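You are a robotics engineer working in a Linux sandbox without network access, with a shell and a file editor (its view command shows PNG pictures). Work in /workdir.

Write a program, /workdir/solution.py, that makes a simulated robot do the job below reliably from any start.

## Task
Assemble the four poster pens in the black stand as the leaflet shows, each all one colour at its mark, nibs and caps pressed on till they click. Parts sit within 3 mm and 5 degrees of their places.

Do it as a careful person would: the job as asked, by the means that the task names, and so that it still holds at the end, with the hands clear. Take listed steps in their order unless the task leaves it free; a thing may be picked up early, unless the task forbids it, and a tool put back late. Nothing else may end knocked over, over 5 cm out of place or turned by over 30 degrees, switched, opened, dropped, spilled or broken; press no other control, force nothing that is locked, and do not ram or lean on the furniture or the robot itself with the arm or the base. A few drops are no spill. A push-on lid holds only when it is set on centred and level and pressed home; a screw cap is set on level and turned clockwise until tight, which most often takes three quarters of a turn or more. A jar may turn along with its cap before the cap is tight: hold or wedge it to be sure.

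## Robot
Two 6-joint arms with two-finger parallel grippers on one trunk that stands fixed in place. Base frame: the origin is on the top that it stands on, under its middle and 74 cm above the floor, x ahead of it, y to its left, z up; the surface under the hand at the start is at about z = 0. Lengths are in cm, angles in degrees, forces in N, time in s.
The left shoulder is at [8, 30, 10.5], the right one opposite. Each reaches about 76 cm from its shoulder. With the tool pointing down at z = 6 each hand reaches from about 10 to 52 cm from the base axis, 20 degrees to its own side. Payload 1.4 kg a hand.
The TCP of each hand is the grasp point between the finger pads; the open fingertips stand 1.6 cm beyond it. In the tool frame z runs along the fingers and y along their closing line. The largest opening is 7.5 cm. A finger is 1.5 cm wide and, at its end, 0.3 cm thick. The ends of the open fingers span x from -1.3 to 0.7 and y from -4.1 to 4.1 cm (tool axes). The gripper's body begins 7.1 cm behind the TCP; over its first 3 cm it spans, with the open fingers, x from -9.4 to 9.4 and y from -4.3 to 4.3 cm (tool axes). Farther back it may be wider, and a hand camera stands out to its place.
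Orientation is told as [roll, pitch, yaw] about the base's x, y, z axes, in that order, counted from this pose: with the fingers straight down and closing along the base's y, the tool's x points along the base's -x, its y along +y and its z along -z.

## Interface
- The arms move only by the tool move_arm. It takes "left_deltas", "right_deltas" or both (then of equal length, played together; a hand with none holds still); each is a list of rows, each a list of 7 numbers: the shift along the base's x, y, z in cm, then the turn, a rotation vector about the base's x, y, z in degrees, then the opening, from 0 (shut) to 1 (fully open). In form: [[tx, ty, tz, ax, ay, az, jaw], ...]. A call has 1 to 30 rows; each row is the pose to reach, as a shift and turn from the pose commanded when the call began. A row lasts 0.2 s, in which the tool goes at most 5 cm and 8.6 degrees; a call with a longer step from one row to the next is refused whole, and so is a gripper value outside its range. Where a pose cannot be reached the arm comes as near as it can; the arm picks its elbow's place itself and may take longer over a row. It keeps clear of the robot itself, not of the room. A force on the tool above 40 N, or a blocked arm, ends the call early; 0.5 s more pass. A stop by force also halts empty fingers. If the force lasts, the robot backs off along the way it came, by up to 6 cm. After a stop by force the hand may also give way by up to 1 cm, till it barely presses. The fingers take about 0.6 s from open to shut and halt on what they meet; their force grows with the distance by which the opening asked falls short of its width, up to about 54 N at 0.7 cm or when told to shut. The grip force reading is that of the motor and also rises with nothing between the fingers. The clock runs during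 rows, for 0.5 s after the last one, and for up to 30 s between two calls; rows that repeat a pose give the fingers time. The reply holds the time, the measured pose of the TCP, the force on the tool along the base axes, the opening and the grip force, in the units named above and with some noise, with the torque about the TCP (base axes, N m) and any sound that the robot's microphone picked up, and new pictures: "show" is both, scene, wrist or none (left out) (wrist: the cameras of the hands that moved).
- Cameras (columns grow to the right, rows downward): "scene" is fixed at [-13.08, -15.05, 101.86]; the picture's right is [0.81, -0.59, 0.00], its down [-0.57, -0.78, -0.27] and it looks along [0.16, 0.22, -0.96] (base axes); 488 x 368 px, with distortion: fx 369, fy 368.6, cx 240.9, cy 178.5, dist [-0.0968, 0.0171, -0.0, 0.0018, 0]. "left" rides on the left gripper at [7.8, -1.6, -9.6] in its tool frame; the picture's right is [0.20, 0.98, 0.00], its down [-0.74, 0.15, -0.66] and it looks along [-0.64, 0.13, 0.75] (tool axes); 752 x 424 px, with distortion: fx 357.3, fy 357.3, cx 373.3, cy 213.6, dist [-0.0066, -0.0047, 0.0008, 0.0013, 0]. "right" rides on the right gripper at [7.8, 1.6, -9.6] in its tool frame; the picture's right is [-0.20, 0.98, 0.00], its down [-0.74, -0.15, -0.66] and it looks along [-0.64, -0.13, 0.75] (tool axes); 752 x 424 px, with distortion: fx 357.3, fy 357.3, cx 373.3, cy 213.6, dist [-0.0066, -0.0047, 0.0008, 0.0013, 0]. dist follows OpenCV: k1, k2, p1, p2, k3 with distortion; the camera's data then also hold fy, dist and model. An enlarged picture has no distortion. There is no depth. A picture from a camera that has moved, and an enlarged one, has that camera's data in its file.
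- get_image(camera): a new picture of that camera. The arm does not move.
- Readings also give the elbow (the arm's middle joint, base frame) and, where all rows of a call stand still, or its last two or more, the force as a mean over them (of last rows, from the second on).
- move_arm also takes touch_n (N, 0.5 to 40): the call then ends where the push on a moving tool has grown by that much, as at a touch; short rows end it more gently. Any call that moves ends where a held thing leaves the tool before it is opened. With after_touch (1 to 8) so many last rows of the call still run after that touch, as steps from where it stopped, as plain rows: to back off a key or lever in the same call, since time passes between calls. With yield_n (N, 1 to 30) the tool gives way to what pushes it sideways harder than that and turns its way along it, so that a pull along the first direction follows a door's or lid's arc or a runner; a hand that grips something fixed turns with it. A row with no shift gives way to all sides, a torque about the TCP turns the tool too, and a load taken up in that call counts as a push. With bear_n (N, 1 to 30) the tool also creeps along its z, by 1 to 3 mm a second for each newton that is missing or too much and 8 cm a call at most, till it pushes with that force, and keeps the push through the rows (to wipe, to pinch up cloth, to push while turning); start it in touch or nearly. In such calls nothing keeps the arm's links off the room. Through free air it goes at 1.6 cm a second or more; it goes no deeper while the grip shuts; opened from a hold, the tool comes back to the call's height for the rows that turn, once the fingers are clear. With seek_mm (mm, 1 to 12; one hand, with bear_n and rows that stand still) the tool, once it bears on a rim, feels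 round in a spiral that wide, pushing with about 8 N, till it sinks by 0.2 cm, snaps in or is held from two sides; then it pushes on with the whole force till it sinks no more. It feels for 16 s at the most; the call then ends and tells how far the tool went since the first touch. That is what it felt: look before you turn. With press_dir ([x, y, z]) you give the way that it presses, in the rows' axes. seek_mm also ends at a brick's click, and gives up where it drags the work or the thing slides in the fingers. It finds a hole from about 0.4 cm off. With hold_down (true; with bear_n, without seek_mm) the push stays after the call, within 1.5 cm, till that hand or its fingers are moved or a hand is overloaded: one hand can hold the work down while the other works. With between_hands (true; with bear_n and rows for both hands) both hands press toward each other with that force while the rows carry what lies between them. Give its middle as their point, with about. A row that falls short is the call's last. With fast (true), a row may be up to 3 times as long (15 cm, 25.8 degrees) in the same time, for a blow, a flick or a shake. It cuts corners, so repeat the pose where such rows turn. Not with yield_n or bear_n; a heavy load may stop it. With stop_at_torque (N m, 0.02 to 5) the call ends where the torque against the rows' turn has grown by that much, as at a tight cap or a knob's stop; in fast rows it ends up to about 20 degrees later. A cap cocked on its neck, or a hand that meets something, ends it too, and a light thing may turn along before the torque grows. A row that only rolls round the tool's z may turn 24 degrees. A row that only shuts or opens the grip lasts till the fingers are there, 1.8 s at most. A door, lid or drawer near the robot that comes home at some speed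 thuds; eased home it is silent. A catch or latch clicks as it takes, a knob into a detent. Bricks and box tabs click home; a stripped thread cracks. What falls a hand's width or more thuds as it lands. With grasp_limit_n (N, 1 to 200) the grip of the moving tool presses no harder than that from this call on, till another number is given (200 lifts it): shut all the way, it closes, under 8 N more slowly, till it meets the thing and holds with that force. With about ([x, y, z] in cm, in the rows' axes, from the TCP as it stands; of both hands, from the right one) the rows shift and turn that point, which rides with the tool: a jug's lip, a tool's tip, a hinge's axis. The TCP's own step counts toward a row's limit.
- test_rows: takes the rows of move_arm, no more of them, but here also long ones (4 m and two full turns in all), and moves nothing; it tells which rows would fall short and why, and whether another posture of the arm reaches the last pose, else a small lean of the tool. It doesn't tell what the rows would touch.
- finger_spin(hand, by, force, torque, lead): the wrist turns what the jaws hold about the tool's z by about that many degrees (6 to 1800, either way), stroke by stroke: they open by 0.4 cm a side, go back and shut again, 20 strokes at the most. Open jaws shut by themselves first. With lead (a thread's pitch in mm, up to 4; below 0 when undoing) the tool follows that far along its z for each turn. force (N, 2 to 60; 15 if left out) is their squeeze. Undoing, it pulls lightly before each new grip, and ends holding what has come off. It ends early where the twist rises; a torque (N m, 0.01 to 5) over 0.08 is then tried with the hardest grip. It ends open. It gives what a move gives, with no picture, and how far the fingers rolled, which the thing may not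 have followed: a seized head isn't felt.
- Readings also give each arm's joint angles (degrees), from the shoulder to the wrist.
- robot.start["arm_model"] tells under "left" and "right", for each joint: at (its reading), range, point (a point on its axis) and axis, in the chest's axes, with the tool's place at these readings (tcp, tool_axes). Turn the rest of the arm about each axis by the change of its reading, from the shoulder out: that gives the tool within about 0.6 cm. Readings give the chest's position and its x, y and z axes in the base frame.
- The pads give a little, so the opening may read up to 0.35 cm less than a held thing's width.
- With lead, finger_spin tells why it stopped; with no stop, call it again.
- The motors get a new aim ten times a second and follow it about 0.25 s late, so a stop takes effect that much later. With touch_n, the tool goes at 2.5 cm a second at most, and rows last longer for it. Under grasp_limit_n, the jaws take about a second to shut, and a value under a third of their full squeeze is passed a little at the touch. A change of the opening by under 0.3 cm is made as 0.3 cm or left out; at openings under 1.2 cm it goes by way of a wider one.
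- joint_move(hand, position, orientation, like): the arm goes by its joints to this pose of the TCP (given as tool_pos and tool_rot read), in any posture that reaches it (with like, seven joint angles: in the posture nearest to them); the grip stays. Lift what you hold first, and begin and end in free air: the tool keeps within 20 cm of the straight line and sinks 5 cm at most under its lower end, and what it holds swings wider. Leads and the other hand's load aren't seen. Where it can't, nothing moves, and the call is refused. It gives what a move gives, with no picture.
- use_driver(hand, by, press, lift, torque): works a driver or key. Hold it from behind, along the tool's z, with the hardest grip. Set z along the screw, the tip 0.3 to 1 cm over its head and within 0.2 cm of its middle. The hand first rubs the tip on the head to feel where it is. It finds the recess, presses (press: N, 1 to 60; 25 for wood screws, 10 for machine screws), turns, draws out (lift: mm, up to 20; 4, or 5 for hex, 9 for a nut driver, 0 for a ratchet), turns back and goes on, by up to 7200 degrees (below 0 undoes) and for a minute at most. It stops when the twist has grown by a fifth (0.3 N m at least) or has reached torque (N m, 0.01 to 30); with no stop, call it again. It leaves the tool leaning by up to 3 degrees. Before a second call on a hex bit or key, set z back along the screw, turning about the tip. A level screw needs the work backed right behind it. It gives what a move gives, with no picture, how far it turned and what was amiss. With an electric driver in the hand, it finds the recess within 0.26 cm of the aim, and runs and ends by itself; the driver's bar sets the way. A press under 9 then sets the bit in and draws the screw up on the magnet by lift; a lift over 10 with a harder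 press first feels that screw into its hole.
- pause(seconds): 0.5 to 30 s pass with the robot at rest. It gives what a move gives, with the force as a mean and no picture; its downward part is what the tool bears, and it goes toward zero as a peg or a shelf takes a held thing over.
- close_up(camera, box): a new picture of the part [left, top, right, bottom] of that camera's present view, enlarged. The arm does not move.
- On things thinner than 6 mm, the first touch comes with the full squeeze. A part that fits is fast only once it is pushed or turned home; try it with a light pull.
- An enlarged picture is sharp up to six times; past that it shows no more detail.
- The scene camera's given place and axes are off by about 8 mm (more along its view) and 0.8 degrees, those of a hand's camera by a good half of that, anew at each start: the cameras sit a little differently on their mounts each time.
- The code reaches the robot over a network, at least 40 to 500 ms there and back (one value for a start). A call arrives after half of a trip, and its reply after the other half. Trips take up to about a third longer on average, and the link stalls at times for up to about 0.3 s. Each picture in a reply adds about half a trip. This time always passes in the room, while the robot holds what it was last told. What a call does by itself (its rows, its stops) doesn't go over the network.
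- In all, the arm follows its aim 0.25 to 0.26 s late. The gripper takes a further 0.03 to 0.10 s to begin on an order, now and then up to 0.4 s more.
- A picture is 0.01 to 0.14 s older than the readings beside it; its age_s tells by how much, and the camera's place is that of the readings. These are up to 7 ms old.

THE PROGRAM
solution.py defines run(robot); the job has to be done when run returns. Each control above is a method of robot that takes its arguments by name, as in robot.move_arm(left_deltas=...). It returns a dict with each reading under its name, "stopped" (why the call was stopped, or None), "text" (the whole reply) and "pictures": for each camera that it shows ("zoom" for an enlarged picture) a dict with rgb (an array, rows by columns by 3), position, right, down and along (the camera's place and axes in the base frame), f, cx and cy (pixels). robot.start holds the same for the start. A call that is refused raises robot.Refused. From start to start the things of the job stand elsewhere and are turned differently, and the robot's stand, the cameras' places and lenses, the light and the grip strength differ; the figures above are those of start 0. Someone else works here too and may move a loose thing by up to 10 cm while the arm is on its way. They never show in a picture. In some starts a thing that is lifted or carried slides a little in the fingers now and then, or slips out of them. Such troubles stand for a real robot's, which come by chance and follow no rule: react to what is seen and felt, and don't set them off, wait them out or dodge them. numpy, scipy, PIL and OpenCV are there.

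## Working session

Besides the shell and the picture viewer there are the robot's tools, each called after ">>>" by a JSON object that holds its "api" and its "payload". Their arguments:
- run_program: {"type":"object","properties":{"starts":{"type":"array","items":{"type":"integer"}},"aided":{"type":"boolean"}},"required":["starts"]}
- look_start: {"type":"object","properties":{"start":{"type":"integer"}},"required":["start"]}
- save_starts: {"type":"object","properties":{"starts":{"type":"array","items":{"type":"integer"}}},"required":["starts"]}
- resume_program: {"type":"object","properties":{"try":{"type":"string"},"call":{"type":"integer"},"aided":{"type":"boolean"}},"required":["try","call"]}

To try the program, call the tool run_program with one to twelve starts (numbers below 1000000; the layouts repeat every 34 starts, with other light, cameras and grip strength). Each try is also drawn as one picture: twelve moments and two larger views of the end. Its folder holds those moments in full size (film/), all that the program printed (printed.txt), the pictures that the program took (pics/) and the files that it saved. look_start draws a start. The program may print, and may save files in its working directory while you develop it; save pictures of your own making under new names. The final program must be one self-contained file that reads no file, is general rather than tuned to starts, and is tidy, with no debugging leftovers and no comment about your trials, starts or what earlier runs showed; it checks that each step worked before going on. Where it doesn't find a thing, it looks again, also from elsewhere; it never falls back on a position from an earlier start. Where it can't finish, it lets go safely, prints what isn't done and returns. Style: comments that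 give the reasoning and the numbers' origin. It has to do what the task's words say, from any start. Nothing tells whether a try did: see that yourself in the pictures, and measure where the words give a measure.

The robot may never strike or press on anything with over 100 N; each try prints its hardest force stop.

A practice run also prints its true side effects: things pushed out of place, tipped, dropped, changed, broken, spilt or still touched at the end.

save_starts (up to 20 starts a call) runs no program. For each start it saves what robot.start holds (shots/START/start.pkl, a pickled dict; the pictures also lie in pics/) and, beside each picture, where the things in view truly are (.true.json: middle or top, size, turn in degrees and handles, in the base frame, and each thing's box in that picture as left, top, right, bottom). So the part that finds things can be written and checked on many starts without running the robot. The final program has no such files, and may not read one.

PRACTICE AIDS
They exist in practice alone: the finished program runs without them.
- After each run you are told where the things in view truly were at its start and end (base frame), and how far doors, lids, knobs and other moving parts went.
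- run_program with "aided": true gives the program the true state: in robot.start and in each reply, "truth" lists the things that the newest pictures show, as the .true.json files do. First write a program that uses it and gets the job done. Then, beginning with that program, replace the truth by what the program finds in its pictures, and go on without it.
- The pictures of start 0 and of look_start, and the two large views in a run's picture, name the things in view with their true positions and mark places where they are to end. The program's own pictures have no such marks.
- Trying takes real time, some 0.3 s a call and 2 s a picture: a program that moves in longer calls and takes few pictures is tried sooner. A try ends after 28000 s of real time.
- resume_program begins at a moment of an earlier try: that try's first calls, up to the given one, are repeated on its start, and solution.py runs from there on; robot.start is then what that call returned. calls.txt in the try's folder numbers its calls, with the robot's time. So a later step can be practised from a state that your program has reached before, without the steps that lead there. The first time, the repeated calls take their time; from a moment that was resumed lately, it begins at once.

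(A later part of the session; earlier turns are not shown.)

```bash
cd /workdir && ls && wc -l src/*.py && cat dev/mk.sh && cat dev/full.py && cat dev/common.py | head -150
```

```text
__pycache__
dev
pics
runs
shots
solution.py
src
start0
tmp
   159 src/10_geom.py
   216 src/20_space.py
   192 src/30_view.py
   182 src/35_colour.py
   153 src/40_arm.py
   105 src/45_calib.py
   151 src/50_parts.py
   240 src/55_find.py
   359 src/60_cell.py
   205 src/70_grips.py
   530 src/80_job.py
  2492 total
#!/bin/bash
cd /workdir; cat src/*.py dev/common.py "$@" > solution.py; python3 -m py_compile solution.py
def run(robot):
    import time
    job=Job(robot)
    try: job.work();job.finish()
    except Exception: note(traceback.format_exc());print(LOG[-1][-300:])
    print('troubles',sum('TROUBLE' in l for l in LOG),'blocked',LOG.count('blocked'),'cpu %d'%time.process_time())
    dump(job)


import pickle
np.set_printoptions(precision=2, suppress=True, linewidth=170)
def pack(v): return dict(rgb=cv2.imencode('.png',v.rgb)[1],f=v.f,centre=v.centre,dist=v.dist,q=v.q,opening=v.opening,side=v.arm.side,white=v.white)
def calib_of(cell): return dict(arms={a.side:(a.errors,a.base,a.mount,a.finger_mount) for a in cell.arms},racks=[r.top for r in cell.racks],parts={p.name:p.pose for p in cell.parts.values()},fitted=[p.name for p in cell.parts.values() if p.fitted],stand=cell.stand,leaflet=None if cell.leaflet is None else (cell.leaflet.pose,cell.leaflet.half*2))
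def set_calib(cell,c):
    for a in cell.arms: a.errors,a.base,a.mount,a.finger_mount=[np.array(x) for x in c['arms'][a.side]]
    cell.stand=np.array(c['stand']);cell.racks=[Rack(t) for t in c.get('racks',[])]
    for p in cell.parts.values(): p.pose=c.get('parts',{}).get(p.name);p.sought=p.pose is None;p.fitted=p.name in c.get('fitted',[])
    if c['leaflet'] is not None: cell.leaflet=Box(np.array(c['leaflet'][0]),c['leaflet'][1],.3)
import base64
def resumed(robot,blob):
    for side in SIDES:
        if side not in robot.start.get('pictures',{}): robot.start.setdefault('pictures',{})[side]=robot.get_image(camera=side)['pictures'][side]
    cell=Job(robot);cell.surveyed=True;set_calib(cell,pickle.loads(base64.b64decode(blob)));return cell
LOG=[];SHOTS=[]
def note(*a):
    if not a: return
    LOG.append(' '.join(str(np.round(x,2)) if isinstance(x,(float,np.floating,np.ndarray)) else str(x) for x in a))
    if globals().get('ECHO'): print(LOG[-1])
def note_miss(m,tag=''):
    t='%s(%d %d %d)'%(tag,*np.round(m*100))
    if LOG and LOG[-1].startswith('   miss'): LOG[-1]+=' '+t
    else: LOG.append('   miss '+t)
TRACE=[]
def note_text(reply,arm):
    TRACE.append((arm.side,arm.command.copy(),arm.q.copy(),len(LOG),reply["time_s"],reply[arm.side+"_ft_force"]))
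    for l in reply['text'].split('\n'):
        if not l.startswith(('stops so','left_','right_','time_s','chest','head pan','left joints','right joints')) and l.strip() and 'was blocked' not in l and not l.startswith(('Moved','moved')): note('  TEXT',l[:200])
def note_fit(what,view,part,fit):
    if fit is None: return
    if not hasattr(view,'shot'): view.shot=1;SHOTS.append((pack(view),view.arm.local.copy(),[]))
    SHOTS[-1][2].append((what,part.name,inverse(view.camera)@fit.pose))
    note(what,'#%d'%(len(SHOTS)-1),part.name,'m%.2f f%.2f n%d'%(getattr(fit,'merit',0),fit.found,fit.count),fit.pose[:3,3],'tilt %.1f'%angle_between(fit.pose[:3,2],Z))
def dump(cell,name='state.pkl'):
    open('log.txt','w').write('\n'.join(LOG)+'\n')
    pickle.dump(dict(calib=calib_of(cell),views=[pack(v) for v in cell.views],trace=TRACE,shots=SHOTS),open(name,'wb'))
import traceback
def dump_stage(job,name):
    pickle.dump(dict(calib=calib_of(job),views=[]),open(name+'.pkl','wb'));return len(TRACE),max(a.reply['time_s'] for a in job.arms)
```

```bash
cd /workdir && cp -r src tmp/src_v5 && dev/mk.sh dev/full.py && cat src/10_geom.py src/20_space.py src/40_arm.py
```

```text
import contextlib
import dataclasses
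import functools
import itertools

import cv2
import numpy as np
from scipy.optimize import least_squares
from scipy.spatial.transform import Rotation

# ------------------------------------------------------------------------------------------------
# Poses (4 x 4 matrices; cm and degrees throughout)
# ------------------------------------------------------------------------------------------------

X, Y, Z = np.eye(3)


def pose(rotation=np.eye(3), place=(0, 0, 0)):
    rotation, place = np.asarray(rotation, float), np.asarray(place, float)
    out = np.zeros(np.broadcast_shapes(rotation.shape[:-2], place.shape[:-1]) + (4, 4))
    out[..., :3, :3], out[..., :3, 3], out[..., 3, 3] = rotation, place, 1
    return out


def shift(place):
    return pose(place=place)


def turn(axis, degrees):
    """Pose(s) turned about the coordinate axis 0, 1 or 2."""
    angle = np.radians(degrees)
    out = np.zeros(np.shape(angle) + (4, 4)) + np.eye(4)
    i, j = (axis + 1) % 3, (axis + 2) % 3
    out[..., i, i] = out[..., j, j] = np.cos(angle)
    out[..., j, i], out[..., i, j] = np.sin(angle), -np.sin(angle)
    return out


def inverse(a):
    return np.linalg.inv(a)


def carry(a, points):
    """Points (n x 3) taken through the pose(s) a."""
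    return np.asarray(points, float) @ np.swapaxes(a[..., :3, :3], -1, -2) + a[..., None, :3, 3]


def twist(six):
    """The pose of a shift and a rotation vector."""
    six = np.asarray(six, float)
    return pose(Rotation.from_rotvec(six[..., 3:], degrees=True).as_matrix(), six[..., :3])


def untwist(a):
    return np.concatenate([a[..., :3, 3], Rotation.from_matrix(a[..., :3, :3]).as_rotvec(degrees=True)], -1)


def step_between(a, b):
    """Shift and turn, both in base axes, that lead from pose a to pose b."""
    return untwist(pose(b[..., :3, :3] @ np.swapaxes(a[..., :3, :3], -1, -2), b[..., :3, 3] - a[..., :3, 3]))


def stepped(a, six):
    """The pose a after such a shift and turn."""
    move = twist(six)
    return pose(move[..., :3, :3] @ a[..., :3, :3], a[..., :3, 3] + move[..., :3, 3])


def length(v):
    return np.linalg.norm(v, axis=-1)


def unit(v):
    return v / np.maximum(length(v), 1e-12)[..., None]


def angle_between(u, v):
    return np.degrees(np.arccos(np.clip((unit(u) * unit(v)).sum(-1), -1, 1)))


def along(axis, place):
    """A pose at place whose z is the given axis and whose y is level."""
    axis = unit(np.asarray(axis, float))
    heading = np.degrees(np.arctan2(axis[..., 1], axis[..., 0]))
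    return shift(place) @ turn(2, heading) @ turn(1, angle_between(axis, Z))


def grid(*axes):
    return np.stack(np.meshgrid(*axes, indexing="ij"), -1).reshape(-1, len(axes)).astype(float)


# ------------------------------------------------------------------------------------------------
# The arms' kinematics. Lengths and ranges are those of robot.start["arm_model"], with the joints
# counted alike for both arms: heading, shoulder, elbow, wrist pitch, wrist side tilt, roll.
# ------------------------------------------------------------------------------------------------

SIDES = {"left": 1, "right": -1}
FINGERS_DOWN = pose(np.diag([-1.0, 1.0, -1.0]))
UPPER_ARM, FOREARM, WRIST = 26.4, np.hypot(24.5, 6.0), 7.4
FOREARM_BEND = np.degrees(np.arctan2(6.0, 24.5))
WRIST_TO_TCP = np.array([4.4, 0, 16.63])
# The wrist's side tilt stays 10 degrees short of its range, where it is singular; the heading keeps
# the arms off what is behind the robot.
JOINT_RANGE = np.array([[-125, 125], [-60, 100], [25, 175], [-88, 88], [-78, 78], [-118, 118]], float)
# Servo stiffness in N cm per degree: 80 and 10 N m/rad, measured by pressing on the table.
STIFFNESS = np.radians([8000, 8000, 8000, 1000, 1000, 1000])
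# What the links bend beyond the reading, in degrees per N cm, measured with the hand cameras.
GIVE = np.array([3, 3, 3, 35, 40, 40]) * 1e-4


def links(side, q):
    """The frames after each of the six joints, and the tool's frame."""
    q = np.asarray(q, float)
    heading = shift([6, 30 * SIDES[side], 10.5]) @ turn(2, q[..., 0])
    shoulder = heading @ shift([2, 0, 0]) @ turn(1, q[..., 1])
    elbow = shoulder @ shift([0, 0, UPPER_ARM]) @ turn(1, q[..., 2] - FOREARM_BEND)
    pitch = elbow @ shift([0, 0, FOREARM]) @ turn(1, q[..., 3] + FOREARM_BEND - 180)
    tilt = pitch @ shift([0, 0, -WRIST]) @ turn(0, q[..., 4])
    roll = tilt @ turn(2, q[..., 5])
    return heading, shoulder, elbow, pitch, tilt, roll, roll @ FINGERS_DOWN @ shift(WRIST_TO_TCP)


def forward(side, q):
    return links(side, q)[-1]


def backward(side, tool):
    """Joint angles for the tool pose(s); NaN where it is out of reach."""
    wrist = tool[..., :3, 3] - tool[..., :3, :3] @ WRIST_TO_TCP - [6, 30 * SIDES[side], 10.5]
    heading = np.degrees(np.arctan2(wrist[..., 1], wrist[..., 0]))
    m = turn(2, -heading) @ tool @ FINGERS_DOWN
    pitch = np.arctan2(m[..., 0, 2], m[..., 2, 2]) + np.pi
    out = np.hypot(wrist[..., 0], wrist[..., 1]) - 2 - WRIST * np.sin(pitch)
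    up = wrist[..., 2] - WRIST * np.cos(pitch)
    cosine = (out**2 + up**2 - UPPER_ARM**2 - FOREARM**2) / (2 * UPPER_ARM * FOREARM)
    bend = np.arccos(np.where(abs(cosine) < 1, cosine, np.nan))
    shoulder = np.arctan2(out, up) - np.arctan2(FOREARM * np.sin(bend), UPPER_ARM + FOREARM * np.cos(bend))
    elbow = bend + np.radians(FOREARM_BEND)
    angles = [np.radians(heading), shoulder, elbow, pitch - shoulder - elbow,
              -np.arcsin(np.clip(m[..., 1, 2], -1, 1)), np.arctan2(m[..., 1, 0], m[..., 1, 1])]
    return np.degrees(np.stack(angles, -1))


def joint_room(q):
    """Degrees left to the nearest end of a joint's range."""
    return np.nan_to_num(np.minimum(q - JOINT_RANGE[:, 0], JOINT_RANGE[:, 1] - q), nan=-99).min(-1)


def torques(frames, point, force):
    """The joint torques (N cm) with which the arm exerts this force at this point."""
    return np.stack([(f[..., :3, axis] * np.cross(point - f[..., :3, 3], force)).sum(-1)
                     for f, axis in zip(frames, (2, 1, 1, 1, 0, 2))], -1)


def sag(q):
    """How far the joints give under the hand's weight (about 12 N, 6 cm past the wrist), unread."""
    frames = links("left", q)
    return -GIVE * torques(frames, carry(frames[5], [[0, 0, -6]])[..., 0, :], 12 * Z)


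# ------------------------------------------------------------------------------------------------
# Clearance and path planning. The arm is a cloud of balls (x, y, z, radius); the room is boxes and
# rods with a signed distance. The hand's shape was measured in pictures of it from the side.
# ------------------------------------------------------------------------------------------------

FINGER_FRONT = 0.6  # tool x of the fingers' straight edge, on the camera's side
FINGER_Z = np.array([1.6, 1.45, 1.0, 0.0, -1.0, -1.5, -2.0, -3.0, -4.0, -5.0, -5.3, -6.2])
FINGER_BACK = np.array([-0.65, -0.8, -1.2, -2.05, -3.0, -3.45, -3.9, -4.95, -6.3, -8.7, -9.5, -9.5])
FINGER_THICK = np.array([0.2, 0.29, 0.38, 0.55, 0.72, 0.88, 1.09, 1.5, 1.91, 2.32, 2.45, 2.45])
FINGERTIP, FULL_OPENING = np.array([0, 0, 1.6]), 7.5
HAND_TRAVEL = np.array([0.7, 0.7, 0.6, 0.45, 0.35, 0.22])  # the most, in cm for a degree of each joint


def finger_at(z):
    """Back edge and thickness of a finger at the tool's z."""
    return np.interp(-z, -FINGER_Z, FINGER_BACK), np.interp(-z, -FINGER_Z, FINGER_THICK)


def ball_chain(start, end, radius, count):
    return np.c_[np.linspace(start, end, count), np.full(count, radius)]


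def hand_balls(side, opening):
    balls = []
    for z in (1.6, 1.0, 0.3, -0.5, -1.4, -2.3, -3.2, -4.2, -5.2, -6.2):
        back, thick = finger_at(z)
        across = np.linspace(back, FINGER_FRONT, int((FINGER_FRONT - back) / (0.9 if z > -2 else 1.6)) + 2)
        depths = (0, thick) if z > -4.5 else (thick,)
        balls += [(x, s * (opening / 2 + d), z, 0) for x in across for s in (-1, 1) for d in depths]
    rail = np.c_[grid([-8.3, -6.3, -4.4, -2.5, -0.8], [-3.3, -1.1, 1.1, 3.3], [-7.3]), np.full(20, 1.2)]
    camera = np.array([8.7, -1.8 * SIDES[side], -10.8])
    return np.vstack([balls, rail, ball_chain([-4.4, 0, -10], [-4.4, 0, -19], 3.1, 5),
                      ball_chain([-8, 0, -9.5], [-8, 0, -10], 2.0, 1),
                      ball_chain([-1, 0, -12.4], camera, 0.9, 7), ball_chain(camera, camera, 2.0, 1)])


LINK_BALLS = {1: ball_chain([0, 0, 13], [0, 0, UPPER_ARM], 3.6, 5),
              2: np.vstack([ball_chain([-4, 0, 0], [0, 0, FOREARM], 3.6, 8), [[-1, 0, 0, 5.5]]]),
              3: np.array([[6.5, 0, -WRIST, 3.6], [3, 0, -3, 3.6]])}


def arm_balls(frames, hand):
    """Centres and radii of the hand's balls, and of the other links' balls."""
    centres = np.concatenate([carry(frames[k], balls[:, :3]) for k, balls in LINK_BALLS.items()], -2)
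    return (carry(frames[-1], hand[:, :3]), hand[:, 3]), (centres, np.vstack(list(LINK_BALLS.values()))[:, 3])


class Box:
    colour = None

    def __init__(self, middle, size, margin=0.0):
        self.pose, self.into, self.half, self.margin = middle, inverse(middle), np.asarray(size) / 2, margin
        self.middle, self.span = middle[:3, 3], length(self.half) + margin

    def distance(self, points):
        out = abs(points @ self.into[:3, :3].T + self.into[:3, 3]) - self.half
        return length(np.maximum(out, 0)) + np.minimum(out.max(-1), 0) - self.margin


class Rod:
    """A cylinder with flat ends."""

    def __init__(self, start, end, radius, colour=None):
        start, end = np.asarray(start, float), np.asarray(end, float)
        self.middle, self.axis, self.half = (start + end) / 2, unit(end - start), length(end - start) / 2
        self.radius, self.span, self.colour = radius, np.hypot(self.half, radius), colour

    def distance(self, points):
        offset = points - self.middle
        lengthwise = offset @ self.axis
        across = np.sqrt(np.maximum((offset**2).sum(-1) - lengthwise**2, 0)) - self.radius
        beyond = abs(lengthwise) - self.half
        return np.hypot(np.maximum(across, 0), np.maximum(beyond, 0)) + np.minimum(np.maximum(across, beyond), 0)


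def capsule(start, end, radius):
    start, end = np.asarray(start, float), np.asarray(end, float)
    return Box(along(end - start, (start + end) / 2), (0, 0, length(end - start)), radius)


def robot_body():
    """The mast, which leans back, and the arms' feet."""
    solids = [Rod([0, 0, 0], [0, 0, 9], 5.0), Rod([0, 0, 8], [-22, 0, 85], 2.4)]
    for y in (30, -30):
        solids += [Box(shift([5.6, y, 0.2]), (8, 20.5, 0.6)), Rod([6, y, 0], [6, y, 14], 4.2)]
    return solids


def arm_solids(frames, radius):
    """An arm as rods, for the other one to keep off."""
    joints = [frames[k][:3, 3] for k in (1, 2, 3)] + [carry(frames[5], [[0, 0, 3]])[0]]
    hand = Box(frames[6] @ shift([0.5, 0, -6]), (21, 9, 15))
    return [Rod(a - 3 * unit(b - a), b + 3 * unit(b - a), radius) for a, b in zip(joints, joints[1:])] + [hand]


# Where the robot refuses to go, judging by its readings (mapped with test_rows): round the mast and
# the feet, and round the upper arm in that one's frame.
BARRED = [Box(shift([-0.3, 0, 0]), (6, 6, 14), 2.6), capsule([0, 0, 8], [-22, 0, 85], 2.3)]
BARRED += [solid for y in (30, -30) for solid in (Box(shift([5.6, y, 0]), (6.2, 18.6, 10), 1.2), capsule([6, y, 0], [6, y, 11], 4.4))]
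BARRED_ARM = [capsule([0, 0, -0.5], [0, 0, UPPER_ARM], 4.4), capsule([0, -3.7, 0], [0, 3.7, 0], 2.3)]


def least_gap(centres, radii, solids, room):
    """For each cloud of balls: its distance from the solids, where that is less than room."""
    centres, room = centres.astype(np.float32), room.copy()
    low, high = centres.min(1) - radii.max(), centres.max(1) + radii.max()
    for solid in solids:
        near = length(solid.middle - np.clip(solid.middle, low, high)) < solid.span + room
        if near.any():
            room[near] = np.minimum(room[near], (solid.distance(centres[near]) - radii).min(1))
    return room


class Space:
    """Clearance of one arm, with a given opening and what it holds, among fixed solids."""

    FAR = 3.0  # more clearance than this is of no interest

    def __init__(self, arm, opening, solids, barred, loaded):
        self.arm, self.solids, self.barred, self.loaded = arm, solids, barred, loaded
        self.bare = hand_balls(arm.side, opening)
        self.hand = np.vstack([self.bare, arm.part.shape.balls(arm.held)]) if loaded else self.bare

    def gaps(self, q, fingertips=True):
        """For each posture: its distances from the things and from the barred room."""
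        q = np.atleast_2d(q)
        room = np.full((len(q), 2), -9.0)
        valid = np.flatnonzero(self.arm.room(q) > 0)
        hand = self.hand if fingertips else self.hand[self.hand[:, 2] < -1.5]
        for first in range(0, len(valid), 200):
            chunk = valid[first:first + 200]
            room[chunk] = np.c_[self.from_things(q[chunk], hand), self.from_barred(q[chunk])]
        return room

    def clearance(self, q, fingertips=True):
        return self.gaps(q, fingertips).min(1)

    def from_things(self, q, hand):
        room = np.full(len(q), self.FAR)
        for centres, radii in arm_balls(self.arm.true_links(q), hand):
            room = least_gap(centres, radii, self.solids, np.minimum(room, (centres[..., 2] - radii).min(1)))
        return room

    def from_barred(self, q):
        """The barred room has its own margin, so the distance from it counts double."""
        frames = links(self.arm.side, q)
        hand, arm = arm_balls(frames, self.bare)
        room = least_gap(carry(inverse(frames[1]), hand[0]), hand[1], BARRED_ARM, np.full(len(q), self.FAR / 2))
        room = least_gap(*hand, BARRED + self.barred, least_gap(*arm, BARRED[:2] + self.barred, room))
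        for refused in self.arm.refused:
            room = np.minimum(room, length((q - refused) * HAND_TRAVEL) - 1.5)
        return 2 * room

    def sweep(self, a, b):
        """Joint poses from a to b, about a centimetre of the hand's travel apart."""
        travel = length((b - a) * HAND_TRAVEL)
        return np.linspace(a, b, int(travel) + 2)

    def path(self, start, goal, random):
        """Way points from start to goal by two random trees, or None."""
        ends = np.array([start, goal])
        end_room = self.gaps(ends)

        def free(a, b):
            # 1.5 cm covers the arm's lag at speed; near a tight end, that end's clearance has to do.
            q = self.sweep(a, b)
            apart = abs(q[:, None] - ends).max(-1, keepdims=True)
            need = np.minimum(1.5, (end_room - 0.1 + 0.08 * np.maximum(apart - 2, 0)).min(1))
            return all((self.gaps(q[k::4]) >= need[k::4]).all() for k in range(min(4, len(q))))

        def branch(tree, k):
            return [] if k < 0 else branch(tree, tree[k][1]) + [tree[k][0]]

        way = [start, goal] if free(start, goal) else None
        trees = [[(start, -1)], [(goal, -1)]]
        for count in range(0 if way else 500):
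            mine, other = trees[count % 2], trees[1 - count % 2]
            # Most ways lead over the things, so the samples lean towards a raised, bent-back arm.
            aim = ends[count % 2] + random.uniform(0, 1) * (ends[1 - count % 2] - ends[count % 2])
            aim = aim + ([0, -6, -14, -14, 0, 0] + random.normal(size=6) * 12) * random.uniform(0.3, 1.5 + count / 100)
            aim = np.clip(aim, JOINT_RANGE[:, 0] + 2, JOINT_RANGE[:, 1] - 2)
            k = int(np.argmin([length(node - aim) for node, _ in mine]))
            aim = mine[k][0] + (aim - mine[k][0]) * min(1, random.uniform(10, 60) / length(aim - mine[k][0]))
            if not free(mine[k][0], aim):
                continue
            mine.append((aim, k))
            j = int(np.argmin([length(node - aim) for node, _ in other]))
            if free(aim, other[j][0]):
                way = branch(mine, len(mine) - 1) + branch(other, j)[::-1]
                way = way[::-1] if count % 2 else way
                break
        k = 0
        while way and k < len(way) - 2:
            if free(way[k], way[k + 2]):
                del way[k + 1]
            else:
                k += 1
        return self.lowered(way, free) if way and self.loaded else way

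    def lowered(self, way, free):
        """The way pulled taut and down: the lower a part is when it drops, the less far it bounces."""
        way = np.vstack([self.sweep(a, b)[:-1:8] for a, b in zip(way, way[1:])] + way[-1:])
        level = self.arm.true_tool(way[[0, -1]])[:, 2, 3].max()

        def worth(three):
            return -length(np.diff(three, axis=0) * HAND_TRAVEL).sum() - 0.5 * max(self.arm.true_tool(three[1])[2, 3], level)

        for _, k in itertools.product(range(6), range(1, len(way) - 1)):
            taut = (way[k - 1] + way[k + 1]) / 2
            sunk = [self.arm.joints_for(shift(-3 * Z) @ self.arm.true_tool(q)) for q in (taut, way[k])]
            for new in (sunk[0], taut, sunk[1]):
                if worth([way[k - 1], new, way[k + 1]]) > worth(way[k - 1:k + 2]) + 0.1 and free(way[k - 1], new) and free(new, way[k + 1]):
                    way[k] = new
                    break
        return list(way)

# ------------------------------------------------------------------------------------------------
# One arm: its readings, its calibration and its moves
# ------------------------------------------------------------------------------------------------

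class Trouble(Exception):
    """A step did not work out; the caller looks again and retries."""


class Arm:
    def __init__(self, robot, side):
        self.robot, self.side = robot, side
        self.lens = Lens(robot.start["pictures"][side])
        self.white = np.ones(3)
        self.mount = self.finger_mount = nominal_mount(side)
        # The calibration, and a correction of it that holds where the hand is now.
        self.errors, self.base, self.local = np.zeros(6), np.eye(4), np.eye(4)
        self.part, self.held = None, None  # what it holds, and that thing's pose in the tool frame
        self.interim = self.snapped = self.adrift = False
        self.refused = []  # postures at which the robot would not go on
        self.read(robot.start)
        self.home = self.command = self.origin = self.q  # origin: from where the robot counts its rows
        self.jaw, self.tare = self.opening, self.force

    def read(self, reply):
        turned = Rotation.from_euler("xyz", reply[self.side + "_tool_rot"], degrees=True).as_matrix()
        self.q = backward(self.side, pose(turned, reply[self.side + "_tool_pos"]) @ FINGERS_DOWN)
        self.opening, self.force = reply[self.side + "_gripper_width"], reply[self.side + "_ft_force"][2]
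        self.reply = reply
        self.snapped |= any(line.startswith("heard") and ("snap" in line or "click" in line)
                            for line in reply.get("text", "").splitlines())

    def true_links(self, q):
        return [self.local @ self.base @ frame for frame in links(self.side, q + self.errors + sag(q))]

    def true_tool(self, q):
        return self.local @ self.base @ forward(self.side, q + self.errors + sag(q))

    def joints_for(self, tool):
        q = backward(self.side, inverse(self.local @ self.base) @ tool) - self.errors
        return q - sag(q - sag(q))

    def room(self, q):
        """Degrees left to the nearest end of a joint's range: that of the command, or the joint's true stop."""
        return np.minimum(joint_room(q), joint_room(q + self.errors))

    @property
    def tool(self):
        return self.true_tool(self.q)

    @property
    def bearing(self):
        """Whether the hand bears down on something; in free air the reading wanders by up to 4 N."""
        return self.force - self.tare > 7

    def play(self, rows, jaw=None, **options):
        """Commands these joint poses, one every 0.2 s; False if the robot cut that short."""
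        self.jaw = self.jaw if jaw is None else jaw
        for first in range(0, len(rows), 30):
            chunk = np.array(rows[first:first + 30])
            steps = step_between(forward(self.side, self.origin), forward(self.side, chunk))
            deltas = np.c_[steps, np.full(len(chunk), np.clip(self.jaw / FULL_OPENING, 0, 1))].tolist()
            try:
                reply = self.robot.move_arm(**{self.side + "_deltas": deltas}, **options)
            except self.robot.Refused as refusal:
                raise Trouble("the %s arm refused a move: %s" % (self.side, refusal)) from refusal
            self.read(reply)
            self.command = self.origin = chunk[-1]
            note_text(reply, self)
            # Where the joints' errors add up to 6 cm, the robot takes the arm for blocked although it has
            # arrived, and counts the next rows from the reading.
            if "blocked" in (reply["stopped"] or "") and length((self.q - self.command) * HAND_TRAVEL) < 3:
                self.origin = self.q
            elif reply["stopped"] or "out of reach" in reply["text"]:
                note("STOP", [l for l in reply["text"].split("\n") if "reach" in l], reply["stopped"], chunk[-1])
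                self.refused += [self.q] * ("would meet" in reply["text"])
                self.command, self.origin, self.adrift = self.q, self.q, True  # where the command stopped is not told
                return False
        return True

    def follow(self, way, speed=2.5):
        rows = []
        for a, b in zip([self.command, *way[1:]], way[1:]):
            q = np.linspace(a, b, 20)
            steps = step_between(forward(self.side, q[:-1]), forward(self.side, q[1:]))
            count = int(19 * max(length(steps[:, :3]).max() / speed, length(steps[:, 3:]).max() / (2.8 * speed))) + 1
            rows += list(np.linspace(a, b, count + 1)[1:])
        if not self.play(rows + rows[-1:]):
            return False
        self.tare = self.force
        if self.adrift:  # only this control takes a pose rather than a step
            at = forward(self.side, self.command) @ FINGERS_DOWN
            angles = Rotation.from_matrix(at[:3, :3]).as_euler("xyz", degrees=True)
            with contextlib.suppress(self.robot.Refused):
                self.read(self.robot.joint_move(hand=self.side, position=at[:3, 3].tolist(), orientation=angles.tolist(),
                                                like=list(self.reply[self.side + "_joint angles"])))
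                note("resync", self.q - self.command)
                self.origin, self.adrift = self.command, False
        return True

    def slide(self, goal, speed=0.8, **options):
        """Moves the tool along a straight line. The command keeps its lead over the reading, which is
        what gravity and friction take; so repeating the move makes up for what is left."""
        step = step_between(self.tool, goal)
        count = int(max(length(step[:3]), length(step[3:]) / 4) / speed) + 1
        rows = self.joints_for(stepped(self.tool, step * np.linspace(0, 1, count + 1)[1:, None]))
        if self.room(rows).min() < -1:
            raise Trouble("the %s arm cannot reach" % self.side)
        if not self.play(rows[[*range(count), -1]] + self.command - self.q, **options):
            raise Trouble("the %s arm was stopped" % self.side)
        note_miss(self.miss(goal))
        return self.miss(goal)

    def miss(self, goal):
        """How far the held part's foot, or else the fingertips, still have to go."""
        point = [self.held[:3, 3] if self.part else FINGERTIP]
        return (carry(goal, point) - carry(self.tool, point))[0]

    def settle(self, goal, within, tries):
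        """Repeats a move till it ends near enough (sideways, in height): the joints stick and slip."""
        for _ in range(tries):
            miss = self.slide(goal)
            if length(miss[:2]) < within[0] and abs(miss[2]) < within[1]:
                return True
            if self.bearing and miss[2] < 0:
                break
        return False

    def set_jaw(self, opening, **options):
        change = abs(opening - self.jaw)
        if 0.03 < change < 0.35:  # the gripper does not make small changes
            self.play([self.command], jaw=opening + 0.7)
        if change > 0.03 or options:
            self.play([self.command], jaw=opening, **options)

    def look(self):
        picture = self.robot.get_image(camera=self.side)["pictures"][self.side]
        white = white_of(picture["rgb"])
        self.white = self.white if white is None else white
        return View(picture, self)

    def zoom(self, px, times):
        half = self.lens.size / 2 / times
        middle = np.clip(px, half, self.lens.size - half)
        box = [int(v) for v in np.r_[middle - half, middle + half]]
        return View(self.robot.close_up(camera=self.side, box=box)["pictures"]["zoom"], self)

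    def frame(self, points, margin):
        """An enlarged picture of these points, with a margin in cm round them."""
        points = carry(inverse(self.tool @ self.mount), points)
        px, spare = self.lens.pixels(points), margin * self.lens.f / points[:, 2:]
        low, high = np.maximum((px - spare).min(0), 0), np.minimum((px + spare).max(0), self.lens.size)
        return self.zoom((low + high) / 2, np.clip((self.lens.size / np.maximum(high - low, 1)).min(), 1.2, 5))
```

>>> {"api": "run_program", "payload": {"starts": [108,129,89,120,77,116]}}

```text
start 108: the program ran to its end; ended at 1300 s after 697 calls; force stops 0; side effects: none; picture: runs/032_start108/film.png
truly, at the start (base frame, cm): iron pen stand middle [21.2, 10.5, 1.9], turned -51.0 degrees; red pen barrel middle [22.4, 33.4, 5.2], turned -86.0 degrees; red ink core middle [16.9, 38.0, 4.6], turned -86.0 degrees; yellow pen barrel middle [21.7, 43.3, 5.2], turned -86.0 degrees; yellow ink core middle [17.6, 28.0, 4.6], turned -86.0 degrees; green pen barrel middle [22.8, 28.4, 5.2], turned -86.0 degrees; blue pen barrel middle [22.1, 38.4, 5.2], turned -86.0 degrees; blue ink core middle [17.3, 33.0, 4.6], turned -86.0 degrees; red pen nib middle [16.4, -19.0, 2.7], turned -90.0 degrees; red pen cap middle [32.5, -4.1, 1.0], turned -178.0 degrees; yellow pen nib middle [16.4, -9.0, 2.7], turned -90.0 degrees; yellow pen cap middle [23.4, -14.7, 2.4], turned 102.0 degrees; green pen nib middle [12.8, -1.4, 0.7], turned 132.0 degrees; blue pen nib middle [16.4, -14.0, 2.7], turned -90.0 degrees; blue pen cap middle [21.6, -9.0, 3.4], turned -90.0 degrees; barrel rack middle [19.7, 35.7, 1.2], turned -86.0 degrees
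truly, at the end (base frame, cm): iron pen stand middle [21.2, 10.5, 1.9], turned -51.0 degrees; red pen barrel middle [16.7, 16.5, 5.6], turned -164.0 degrees; yellow pen barrel middle [20.0, 12.6, 5.6], turned -126.0 degrees; green pen barrel middle [23.1, 8.8, 5.6], turned -133.0 degrees; blue pen barrel middle [26.3, 5.0, 5.6], turned -131.0 degrees; red pen nib middle [16.7, 16.5, 11.5], turned 1.0 degrees; red pen cap middle [16.7, 16.5, 12.5], turned 134.0 degrees; yellow pen nib middle [20.0, 12.6, 11.5], turned -140.0 degrees; yellow pen cap middle [19.9, 12.7, 12.6], turned -135.0 degrees; green pen nib middle [23.1, 8.8, 11.5], turned -144.0 degrees; green pen cap middle [25.8, -22.7, 1.0], turned -86.0 degrees; blue pen nib middle [26.3, 5.0, 11.5], turned -3.0 degrees; blue pen cap middle [26.3, 5.0, 12.5], turned -141.0 degrees; barrel rack middle [19.6, 35.7, 1.2], turned -86.0 degrees
Not done: the yellow cap (the right arm found no free way).
Not done: the green cap (the right arm found no free way).
troubles 27 blocked 0 cpu 328

start 129: the program ran to its end; ended at 1350 s after 799 calls; force stops 0; side effects: none; picture: runs/032_start129/film.png
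truly, at the start (base frame, cm): iron pen stand middle [22.8, 32.6, 1.9], turned -63.0 degrees; red pen barrel middle [22.5, 53.4, 5.2], turned -91.0 degrees; red ink core middle [17.3, 58.4, 4.6], turned -91.0 degrees; yellow pen barrel middle [22.6, 63.4, 5.2], turned -91.0 degrees; yellow ink core middle [17.2, 48.4, 4.6], turned -91.0 degrees; green pen barrel middle [22.4, 48.4, 5.2], turned -91.0 degrees; green ink core middle [17.4, 63.4, 4.6], turned -91.0 degrees; blue pen barrel middle [22.5, 58.4, 5.2], turned -91.0 degrees; blue ink core middle [17.3, 53.4, 4.6], turned -91.0 degrees; red pen nib middle [15.7, -3.2, 0.7], turned -35.0 degrees; yellow pen nib middle [13.4, 9.3, 0.7], turned -131.0 degrees; yellow pen cap middle [20.0, 5.5, 2.4], turned -167.0 degrees; green pen nib middle [12.7, 15.6, 0.7], turned -110.0 degrees; green pen cap middle [21.6, 1.0, 3.4], turned -90.0 degrees; blue pen nib middle [11.9, 2.2, 0.7], turned -147.0 degrees; teal t-shirt middle [43.3, -28.0, 3.0], its own corners (two of the hem, then the upper outer ends) [[35.6, -25.9, 0.2], [42.2, -30.9, 0.5], [42.1, -36.6, 0.1], [37.8, -19.1, 0.1]], the middle of its top edge [53.2, -30.5, 0.9], 18% lying open
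truly, at the end (base frame, cm): iron pen stand middle [22.8, 32.6, 1.9], turned -63.0 degrees; red pen barrel middle [19.8, 39.5, 5.6], turned -41.0 degrees; yellow pen barrel middle [22.0, 35.0, 5.6], turned -81.0 degrees; green pen barrel middle [24.3, 30.6, 5.6], turned -73.0 degrees; blue pen barrel middle [26.6, 26.1, 5.6], turned -78.0 degrees; red pen cap middle [19.8, 39.5, 12.5], turned -39.0 degrees; yellow pen nib middle [32.1, 36.3, 0.7], turned -149.0 degrees; yellow pen cap middle [20.0, 5.6, 2.4], turned -146.0 degrees; green pen cap middle [24.3, 30.6, 12.5], turned -76.0 degrees; blue pen cap middle [26.6, 26.1, 12.5], turned 22.0 degrees; barrel rack middle [20.0, 56.1, 1.2], turned -91.0 degrees; pen set leaflet middle [42.7, 38.6, 13.3], turned -91.0 degrees
Not done: the yellow nib (there is no grip for the yellow nib).
Not done: the yellow cap (the step before it is not done).
troubles 11 blocked 4 cpu 295

start 89: the program ran to its end; ended at 2100 s after 1130 calls; force stops 0; side effects: none; picture: runs/032_start89/film.png
truly, at the start (base frame, cm): iron pen stand middle [22.5, 32.2, 1.9], turned 3.0 degrees; red pen barrel middle [21.6, 53.0, 5.2], turned -90.0 degrees; red ink core middle [16.4, 58.0, 4.6], turned -90.0 degrees; yellow pen barrel middle [21.6, 63.0, 5.2], turned -90.0 degrees; yellow ink core middle [16.4, 48.0, 4.6], turned -90.0 degrees; green pen barrel middle [21.6, 48.0, 5.2], turned -90.0 degrees; green ink core middle [16.4, 63.0, 4.6], turned -90.0 degrees; blue pen barrel middle [21.6, 58.0, 5.2], turned -90.0 degrees; blue ink core middle [16.4, 53.0, 4.6], turned -90.0 degrees; red pen nib middle [13.1, -0.2, 1.3], turned -146.0 degrees; yellow pen nib middle [16.4, 11.0, 2.7], turned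 -90.0 degrees; yellow pen cap middle [21.6, 6.0, 3.4], turned -90.0 degrees; green pen nib middle [11.9, 15.5, 0.7], turned 61.0 degrees; teal t-shirt middle [43.3, -28.0, 3.0], its own corners (two of the hem, then the upper outer ends) [[35.6, -25.9, 0.2], [42.2, -30.9, 0.5], [42.1, -36.6, 0.1], [37.8, -19.1, 0.1]], the middle of its top edge [53.2, -30.5, 0.9], 18% lying open; barrel rack middle [19.0, 55.5, 1.2], turned -90.0 degrees; aluminium riser middle [19.0, 47.3, -27.3], turned -90.0 degrees
truly, at the end (base frame, cm): iron pen stand middle [22.5, 32.2, 1.9], turned 3.0 degrees; red pen barrel middle [15.0, 32.2, 5.6], turned -66.0 degrees; yellow pen barrel middle [19.9, 32.5, 5.6], turned -72.0 degrees; green pen barrel middle [25.0, 32.7, 5.6], turned -78.0 degrees; blue pen barrel middle [30.0, 33.0, 5.6], turned -84.0 degrees; red pen cap middle [15.0, 32.2, 12.5], turned 20.0 degrees; yellow pen cap middle [19.9, 32.5, 12.5], turned -59.0 degrees; green pen nib middle [25.0, 32.7, 11.5], turned -118.0 degrees; green pen cap middle [25.0, 32.7, 12.5], turned -67.0 degrees; blue pen nib middle [30.0, 33.0, 11.5], turned -85.0 degrees; blue pen cap middle [30.0, 33.0, 12.5], turned -83.0 degrees; barrel rack middle [19.0, 55.4, 1.2], turned -90.0 degrees
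All four pens are assembled.
troubles 2 blocked 1 cpu 574

start 120: the program ran to its end; ended at 1955 s after 1152 calls; force stops 0; side effects: none; picture: runs/032_start120/film.png
truly, at the start (base frame, cm): iron pen stand middle [16.0, 47.1, 1.9], turned -9.0 degrees; red pen barrel middle [22.1, 63.3, 5.2], turned -90.0 degrees; red ink core middle [16.9, 68.3, 4.6], turned -90.0 degrees; yellow pen barrel middle [22.1, 73.3, 5.2], turned -90.0 degrees; yellow ink core middle [16.9, 58.3, 4.6], turned -90.0 degrees; green pen barrel middle [22.1, 58.3, 5.2], turned -90.0 degrees; green ink core middle [16.9, 73.3, 4.6], turned -90.0 degrees; blue pen barrel middle [22.1, 68.3, 5.2], turned -90.0 degrees; blue ink core middle [16.9, 63.3, 4.6], turned -90.0 degrees; red pen nib middle [16.4, 11.0, 2.7], turned -90.0 degrees; red pen cap middle [20.9, 29.8, 1.0], turned 85.0 degrees; yellow pen nib middle [11.6, 18.8, 0.7], turned -123.0 degrees; yellow pen cap middle [33.2, 16.5, 1.0], turned 173.0 degrees; green pen nib middle [16.4, 26.0, 2.7], turned -90.0 degrees; green pen cap middle [21.6, 11.0, 3.4], turned -90.0 degrees; blue pen nib middle [16.4, 16.0, 2.7], turned -90.0 degrees
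truly, at the end (base frame, cm): iron pen stand middle [16.0, 47.1, 1.9], turned -9.0 degrees; red pen barrel middle [8.7, 48.8, 5.6], turned -29.0 degrees; yellow pen barrel middle [13.6, 48.0, 5.6], turned -101.0 degrees; green pen barrel middle [18.5, 47.2, 5.6], turned -24.0 degrees; blue pen barrel middle [23.4, 46.3, 5.6], turned -115.0 degrees; red pen nib middle [8.7, 48.8, 11.5], turned -4.0 degrees; red pen cap middle [8.7, 48.8, 12.5], turned -104.0 degrees; yellow pen nib middle [13.6, 48.0, 11.5], turned -59.0 degrees; yellow pen cap middle [13.6, 48.0, 12.5], turned 96.0 degrees; green pen nib middle [18.5, 47.2, 11.5], turned -76.0 degrees; green pen cap middle [18.5, 47.2, 12.5], turned -15.0 degrees; blue pen nib middle [23.4, 46.3, 11.5], turned -51.0 degrees; blue pen cap middle [23.4, 46.3, 12.5], turned -89.0 degrees; barrel rack middle [19.5, 65.9, 1.2], turned -90.0 degrees; pen set leaflet middle [40.1, 42.5, 13.3], turned -90.0 degrees
All four pens are assembled.
troubles 4 blocked 28 cpu 316

start 77: the program ran to its end; ended at 1918 s after 1175 calls; force stops 0; side effects: none; picture: runs/032_start77/film.png
truly, at the start (base frame, cm): iron pen stand middle [17.7, 47.2, 1.9], turned 3.0 degrees; red pen barrel middle [21.6, 63.0, 5.2], turned -90.0 degrees; red ink core middle [16.4, 68.0, 4.6], turned -90.0 degrees; yellow pen barrel middle [21.6, 73.0, 5.2], turned -90.0 degrees; yellow ink core middle [16.4, 58.0, 4.6], turned -90.0 degrees; green pen barrel middle [21.6, 58.0, 5.2], turned -90.0 degrees; green ink core middle [16.4, 73.0, 4.6], turned -90.0 degrees; blue pen barrel middle [21.6, 68.0, 5.2], turned -90.0 degrees; blue ink core middle [16.4, 63.0, 4.6], turned -90.0 degrees; red pen cap middle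 [23.6, 27.7, 2.4], turned 143.0 degrees; yellow pen cap middle [23.5, 16.2, 2.4], turned 137.0 degrees; green pen nib middle [17.5, 29.3, 0.7], turned -4.0 degrees; green pen cap middle [25.7, 5.8, 1.0], turned 88.0 degrees; blue pen cap middle [20.6, 22.8, 2.4], turned -37.0 degrees; teal t-shirt middle [43.3, -18.0, 3.0], its own corners (two of the hem, then the upper outer ends) [[35.6, -15.9, 0.2], [42.2, -20.9, 0.5], [42.1, -26.6, 0.1], [37.8, -9.1, 0.1]], the middle of its top edge [53.2, -20.5, 0.9], 18% lying open; nib rack middle [19.0, 18.5, 1.0], turned -90.0 degrees
truly, at the end (base frame, cm): iron pen stand middle [17.7, 47.2, 1.9], turned 3.0 degrees; red pen barrel middle [10.2, 47.3, 5.6], turned -26.0 degrees; yellow pen barrel middle [15.2, 47.5, 5.6], turned -91.0 degrees; green pen barrel middle [20.2, 47.7, 5.6], turned -5.0 degrees; blue pen barrel middle [25.2, 48.0, 5.6], turned -116.0 degrees; red pen cap middle [10.2, 47.3, 12.5], turned -67.0 degrees; yellow pen cap middle [15.2, 47.5, 12.5], turned -109.0 degrees; green pen cap middle [20.2, 47.7, 12.5], turned 85.0 degrees; blue pen nib middle [25.2, 48.0, 11.5], turned 24.0 degrees; blue pen cap middle [25.2, 48.0, 12.5], turned -46.0 degrees; barrel rack middle [19.0, 65.6, 1.2], turned -90.0 degrees; pen set leaflet middle [42.3, 47.0, 13.3], turned -99.0 degrees
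All four pens are assembled.
troubles 2 blocked 27 cpu 342

start 116: the program ran to its end; ended at 1798 s after 1003 calls; force stops 0; side effects: none; picture: runs/032_start116/film.png
truly, at the start (base frame, cm): iron pen stand middle [18.0, 12.8, 1.9], turned 45.0 degrees; red pen barrel middle [21.7, 33.2, 5.2], turned -89.0 degrees; red ink core middle [16.4, 38.2, 4.6], turned -89.0 degrees; yellow pen barrel middle [21.6, 43.2, 5.2], turned -89.0 degrees; green ink core middle [16.4, 43.2, 4.6], turned -89.0 degrees; blue pen barrel middle [21.6, 38.2, 5.2], turned -89.0 degrees; blue ink core middle [16.5, 33.2, 4.6], turned -89.0 degrees; red pen nib middle [20.2, -21.9, 0.7], turned 7.0 degrees; red pen cap middle [24.8, -4.1, 1.9], turned -6.0 degrees; yellow pen nib middle [12.3, -11.2, 0.7], turned 74.0 degrees; yellow pen cap middle [21.6, -14.0, 3.4], turned -90.0 degrees; green pen nib middle [16.4, -4.0, 2.7], turned -90.0 degrees; green pen cap middle [24.8, -18.4, 1.9], turned -36.0 degrees; blue pen nib middle [16.4, -14.0, 2.7], turned -90.0 degrees; blue pen cap middle [21.6, -9.0, 3.4], turned -90.0 degrees; pen set leaflet middle [43.2, 21.8, 13.3], turned -101.0 degrees
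truly, at the end (base frame, cm): iron pen stand middle [18.0, 12.8, 1.9], turned 45.0 degrees; red pen barrel middle [12.4, 7.7, 5.6], turned 157.0 degrees; yellow pen barrel middle [15.9, 11.3, 5.6], turned -152.0 degrees; green pen barrel middle [19.4, 14.8, 5.6], turned -155.0 degrees; blue pen barrel middle [22.9, 18.4, 5.6], turned -170.0 degrees; red pen nib middle [12.4, 7.7, 11.5], turned -73.0 degrees; red pen cap middle [12.4, 7.7, 12.5], turned -143.0 degrees; yellow pen nib middle [15.9, 11.3, 11.5], turned -82.0 degrees; yellow pen cap middle [15.9, 11.3, 12.5], turned -18.0 degrees; green pen nib middle [19.4, 14.8, 11.5], turned -150.0 degrees; green pen cap middle [19.4, 14.8, 12.5], turned 31.0 degrees; blue pen nib middle [22.9, 18.4, 11.5], turned -15.0 degrees; blue pen cap middle [22.9, 18.4, 12.5], turned -116.0 degrees; barrel rack middle [19.0, 35.7, 1.2], turned -89.0 degrees
All four pens are assembled.
troubles 1 blocked 13 cpu 255
```

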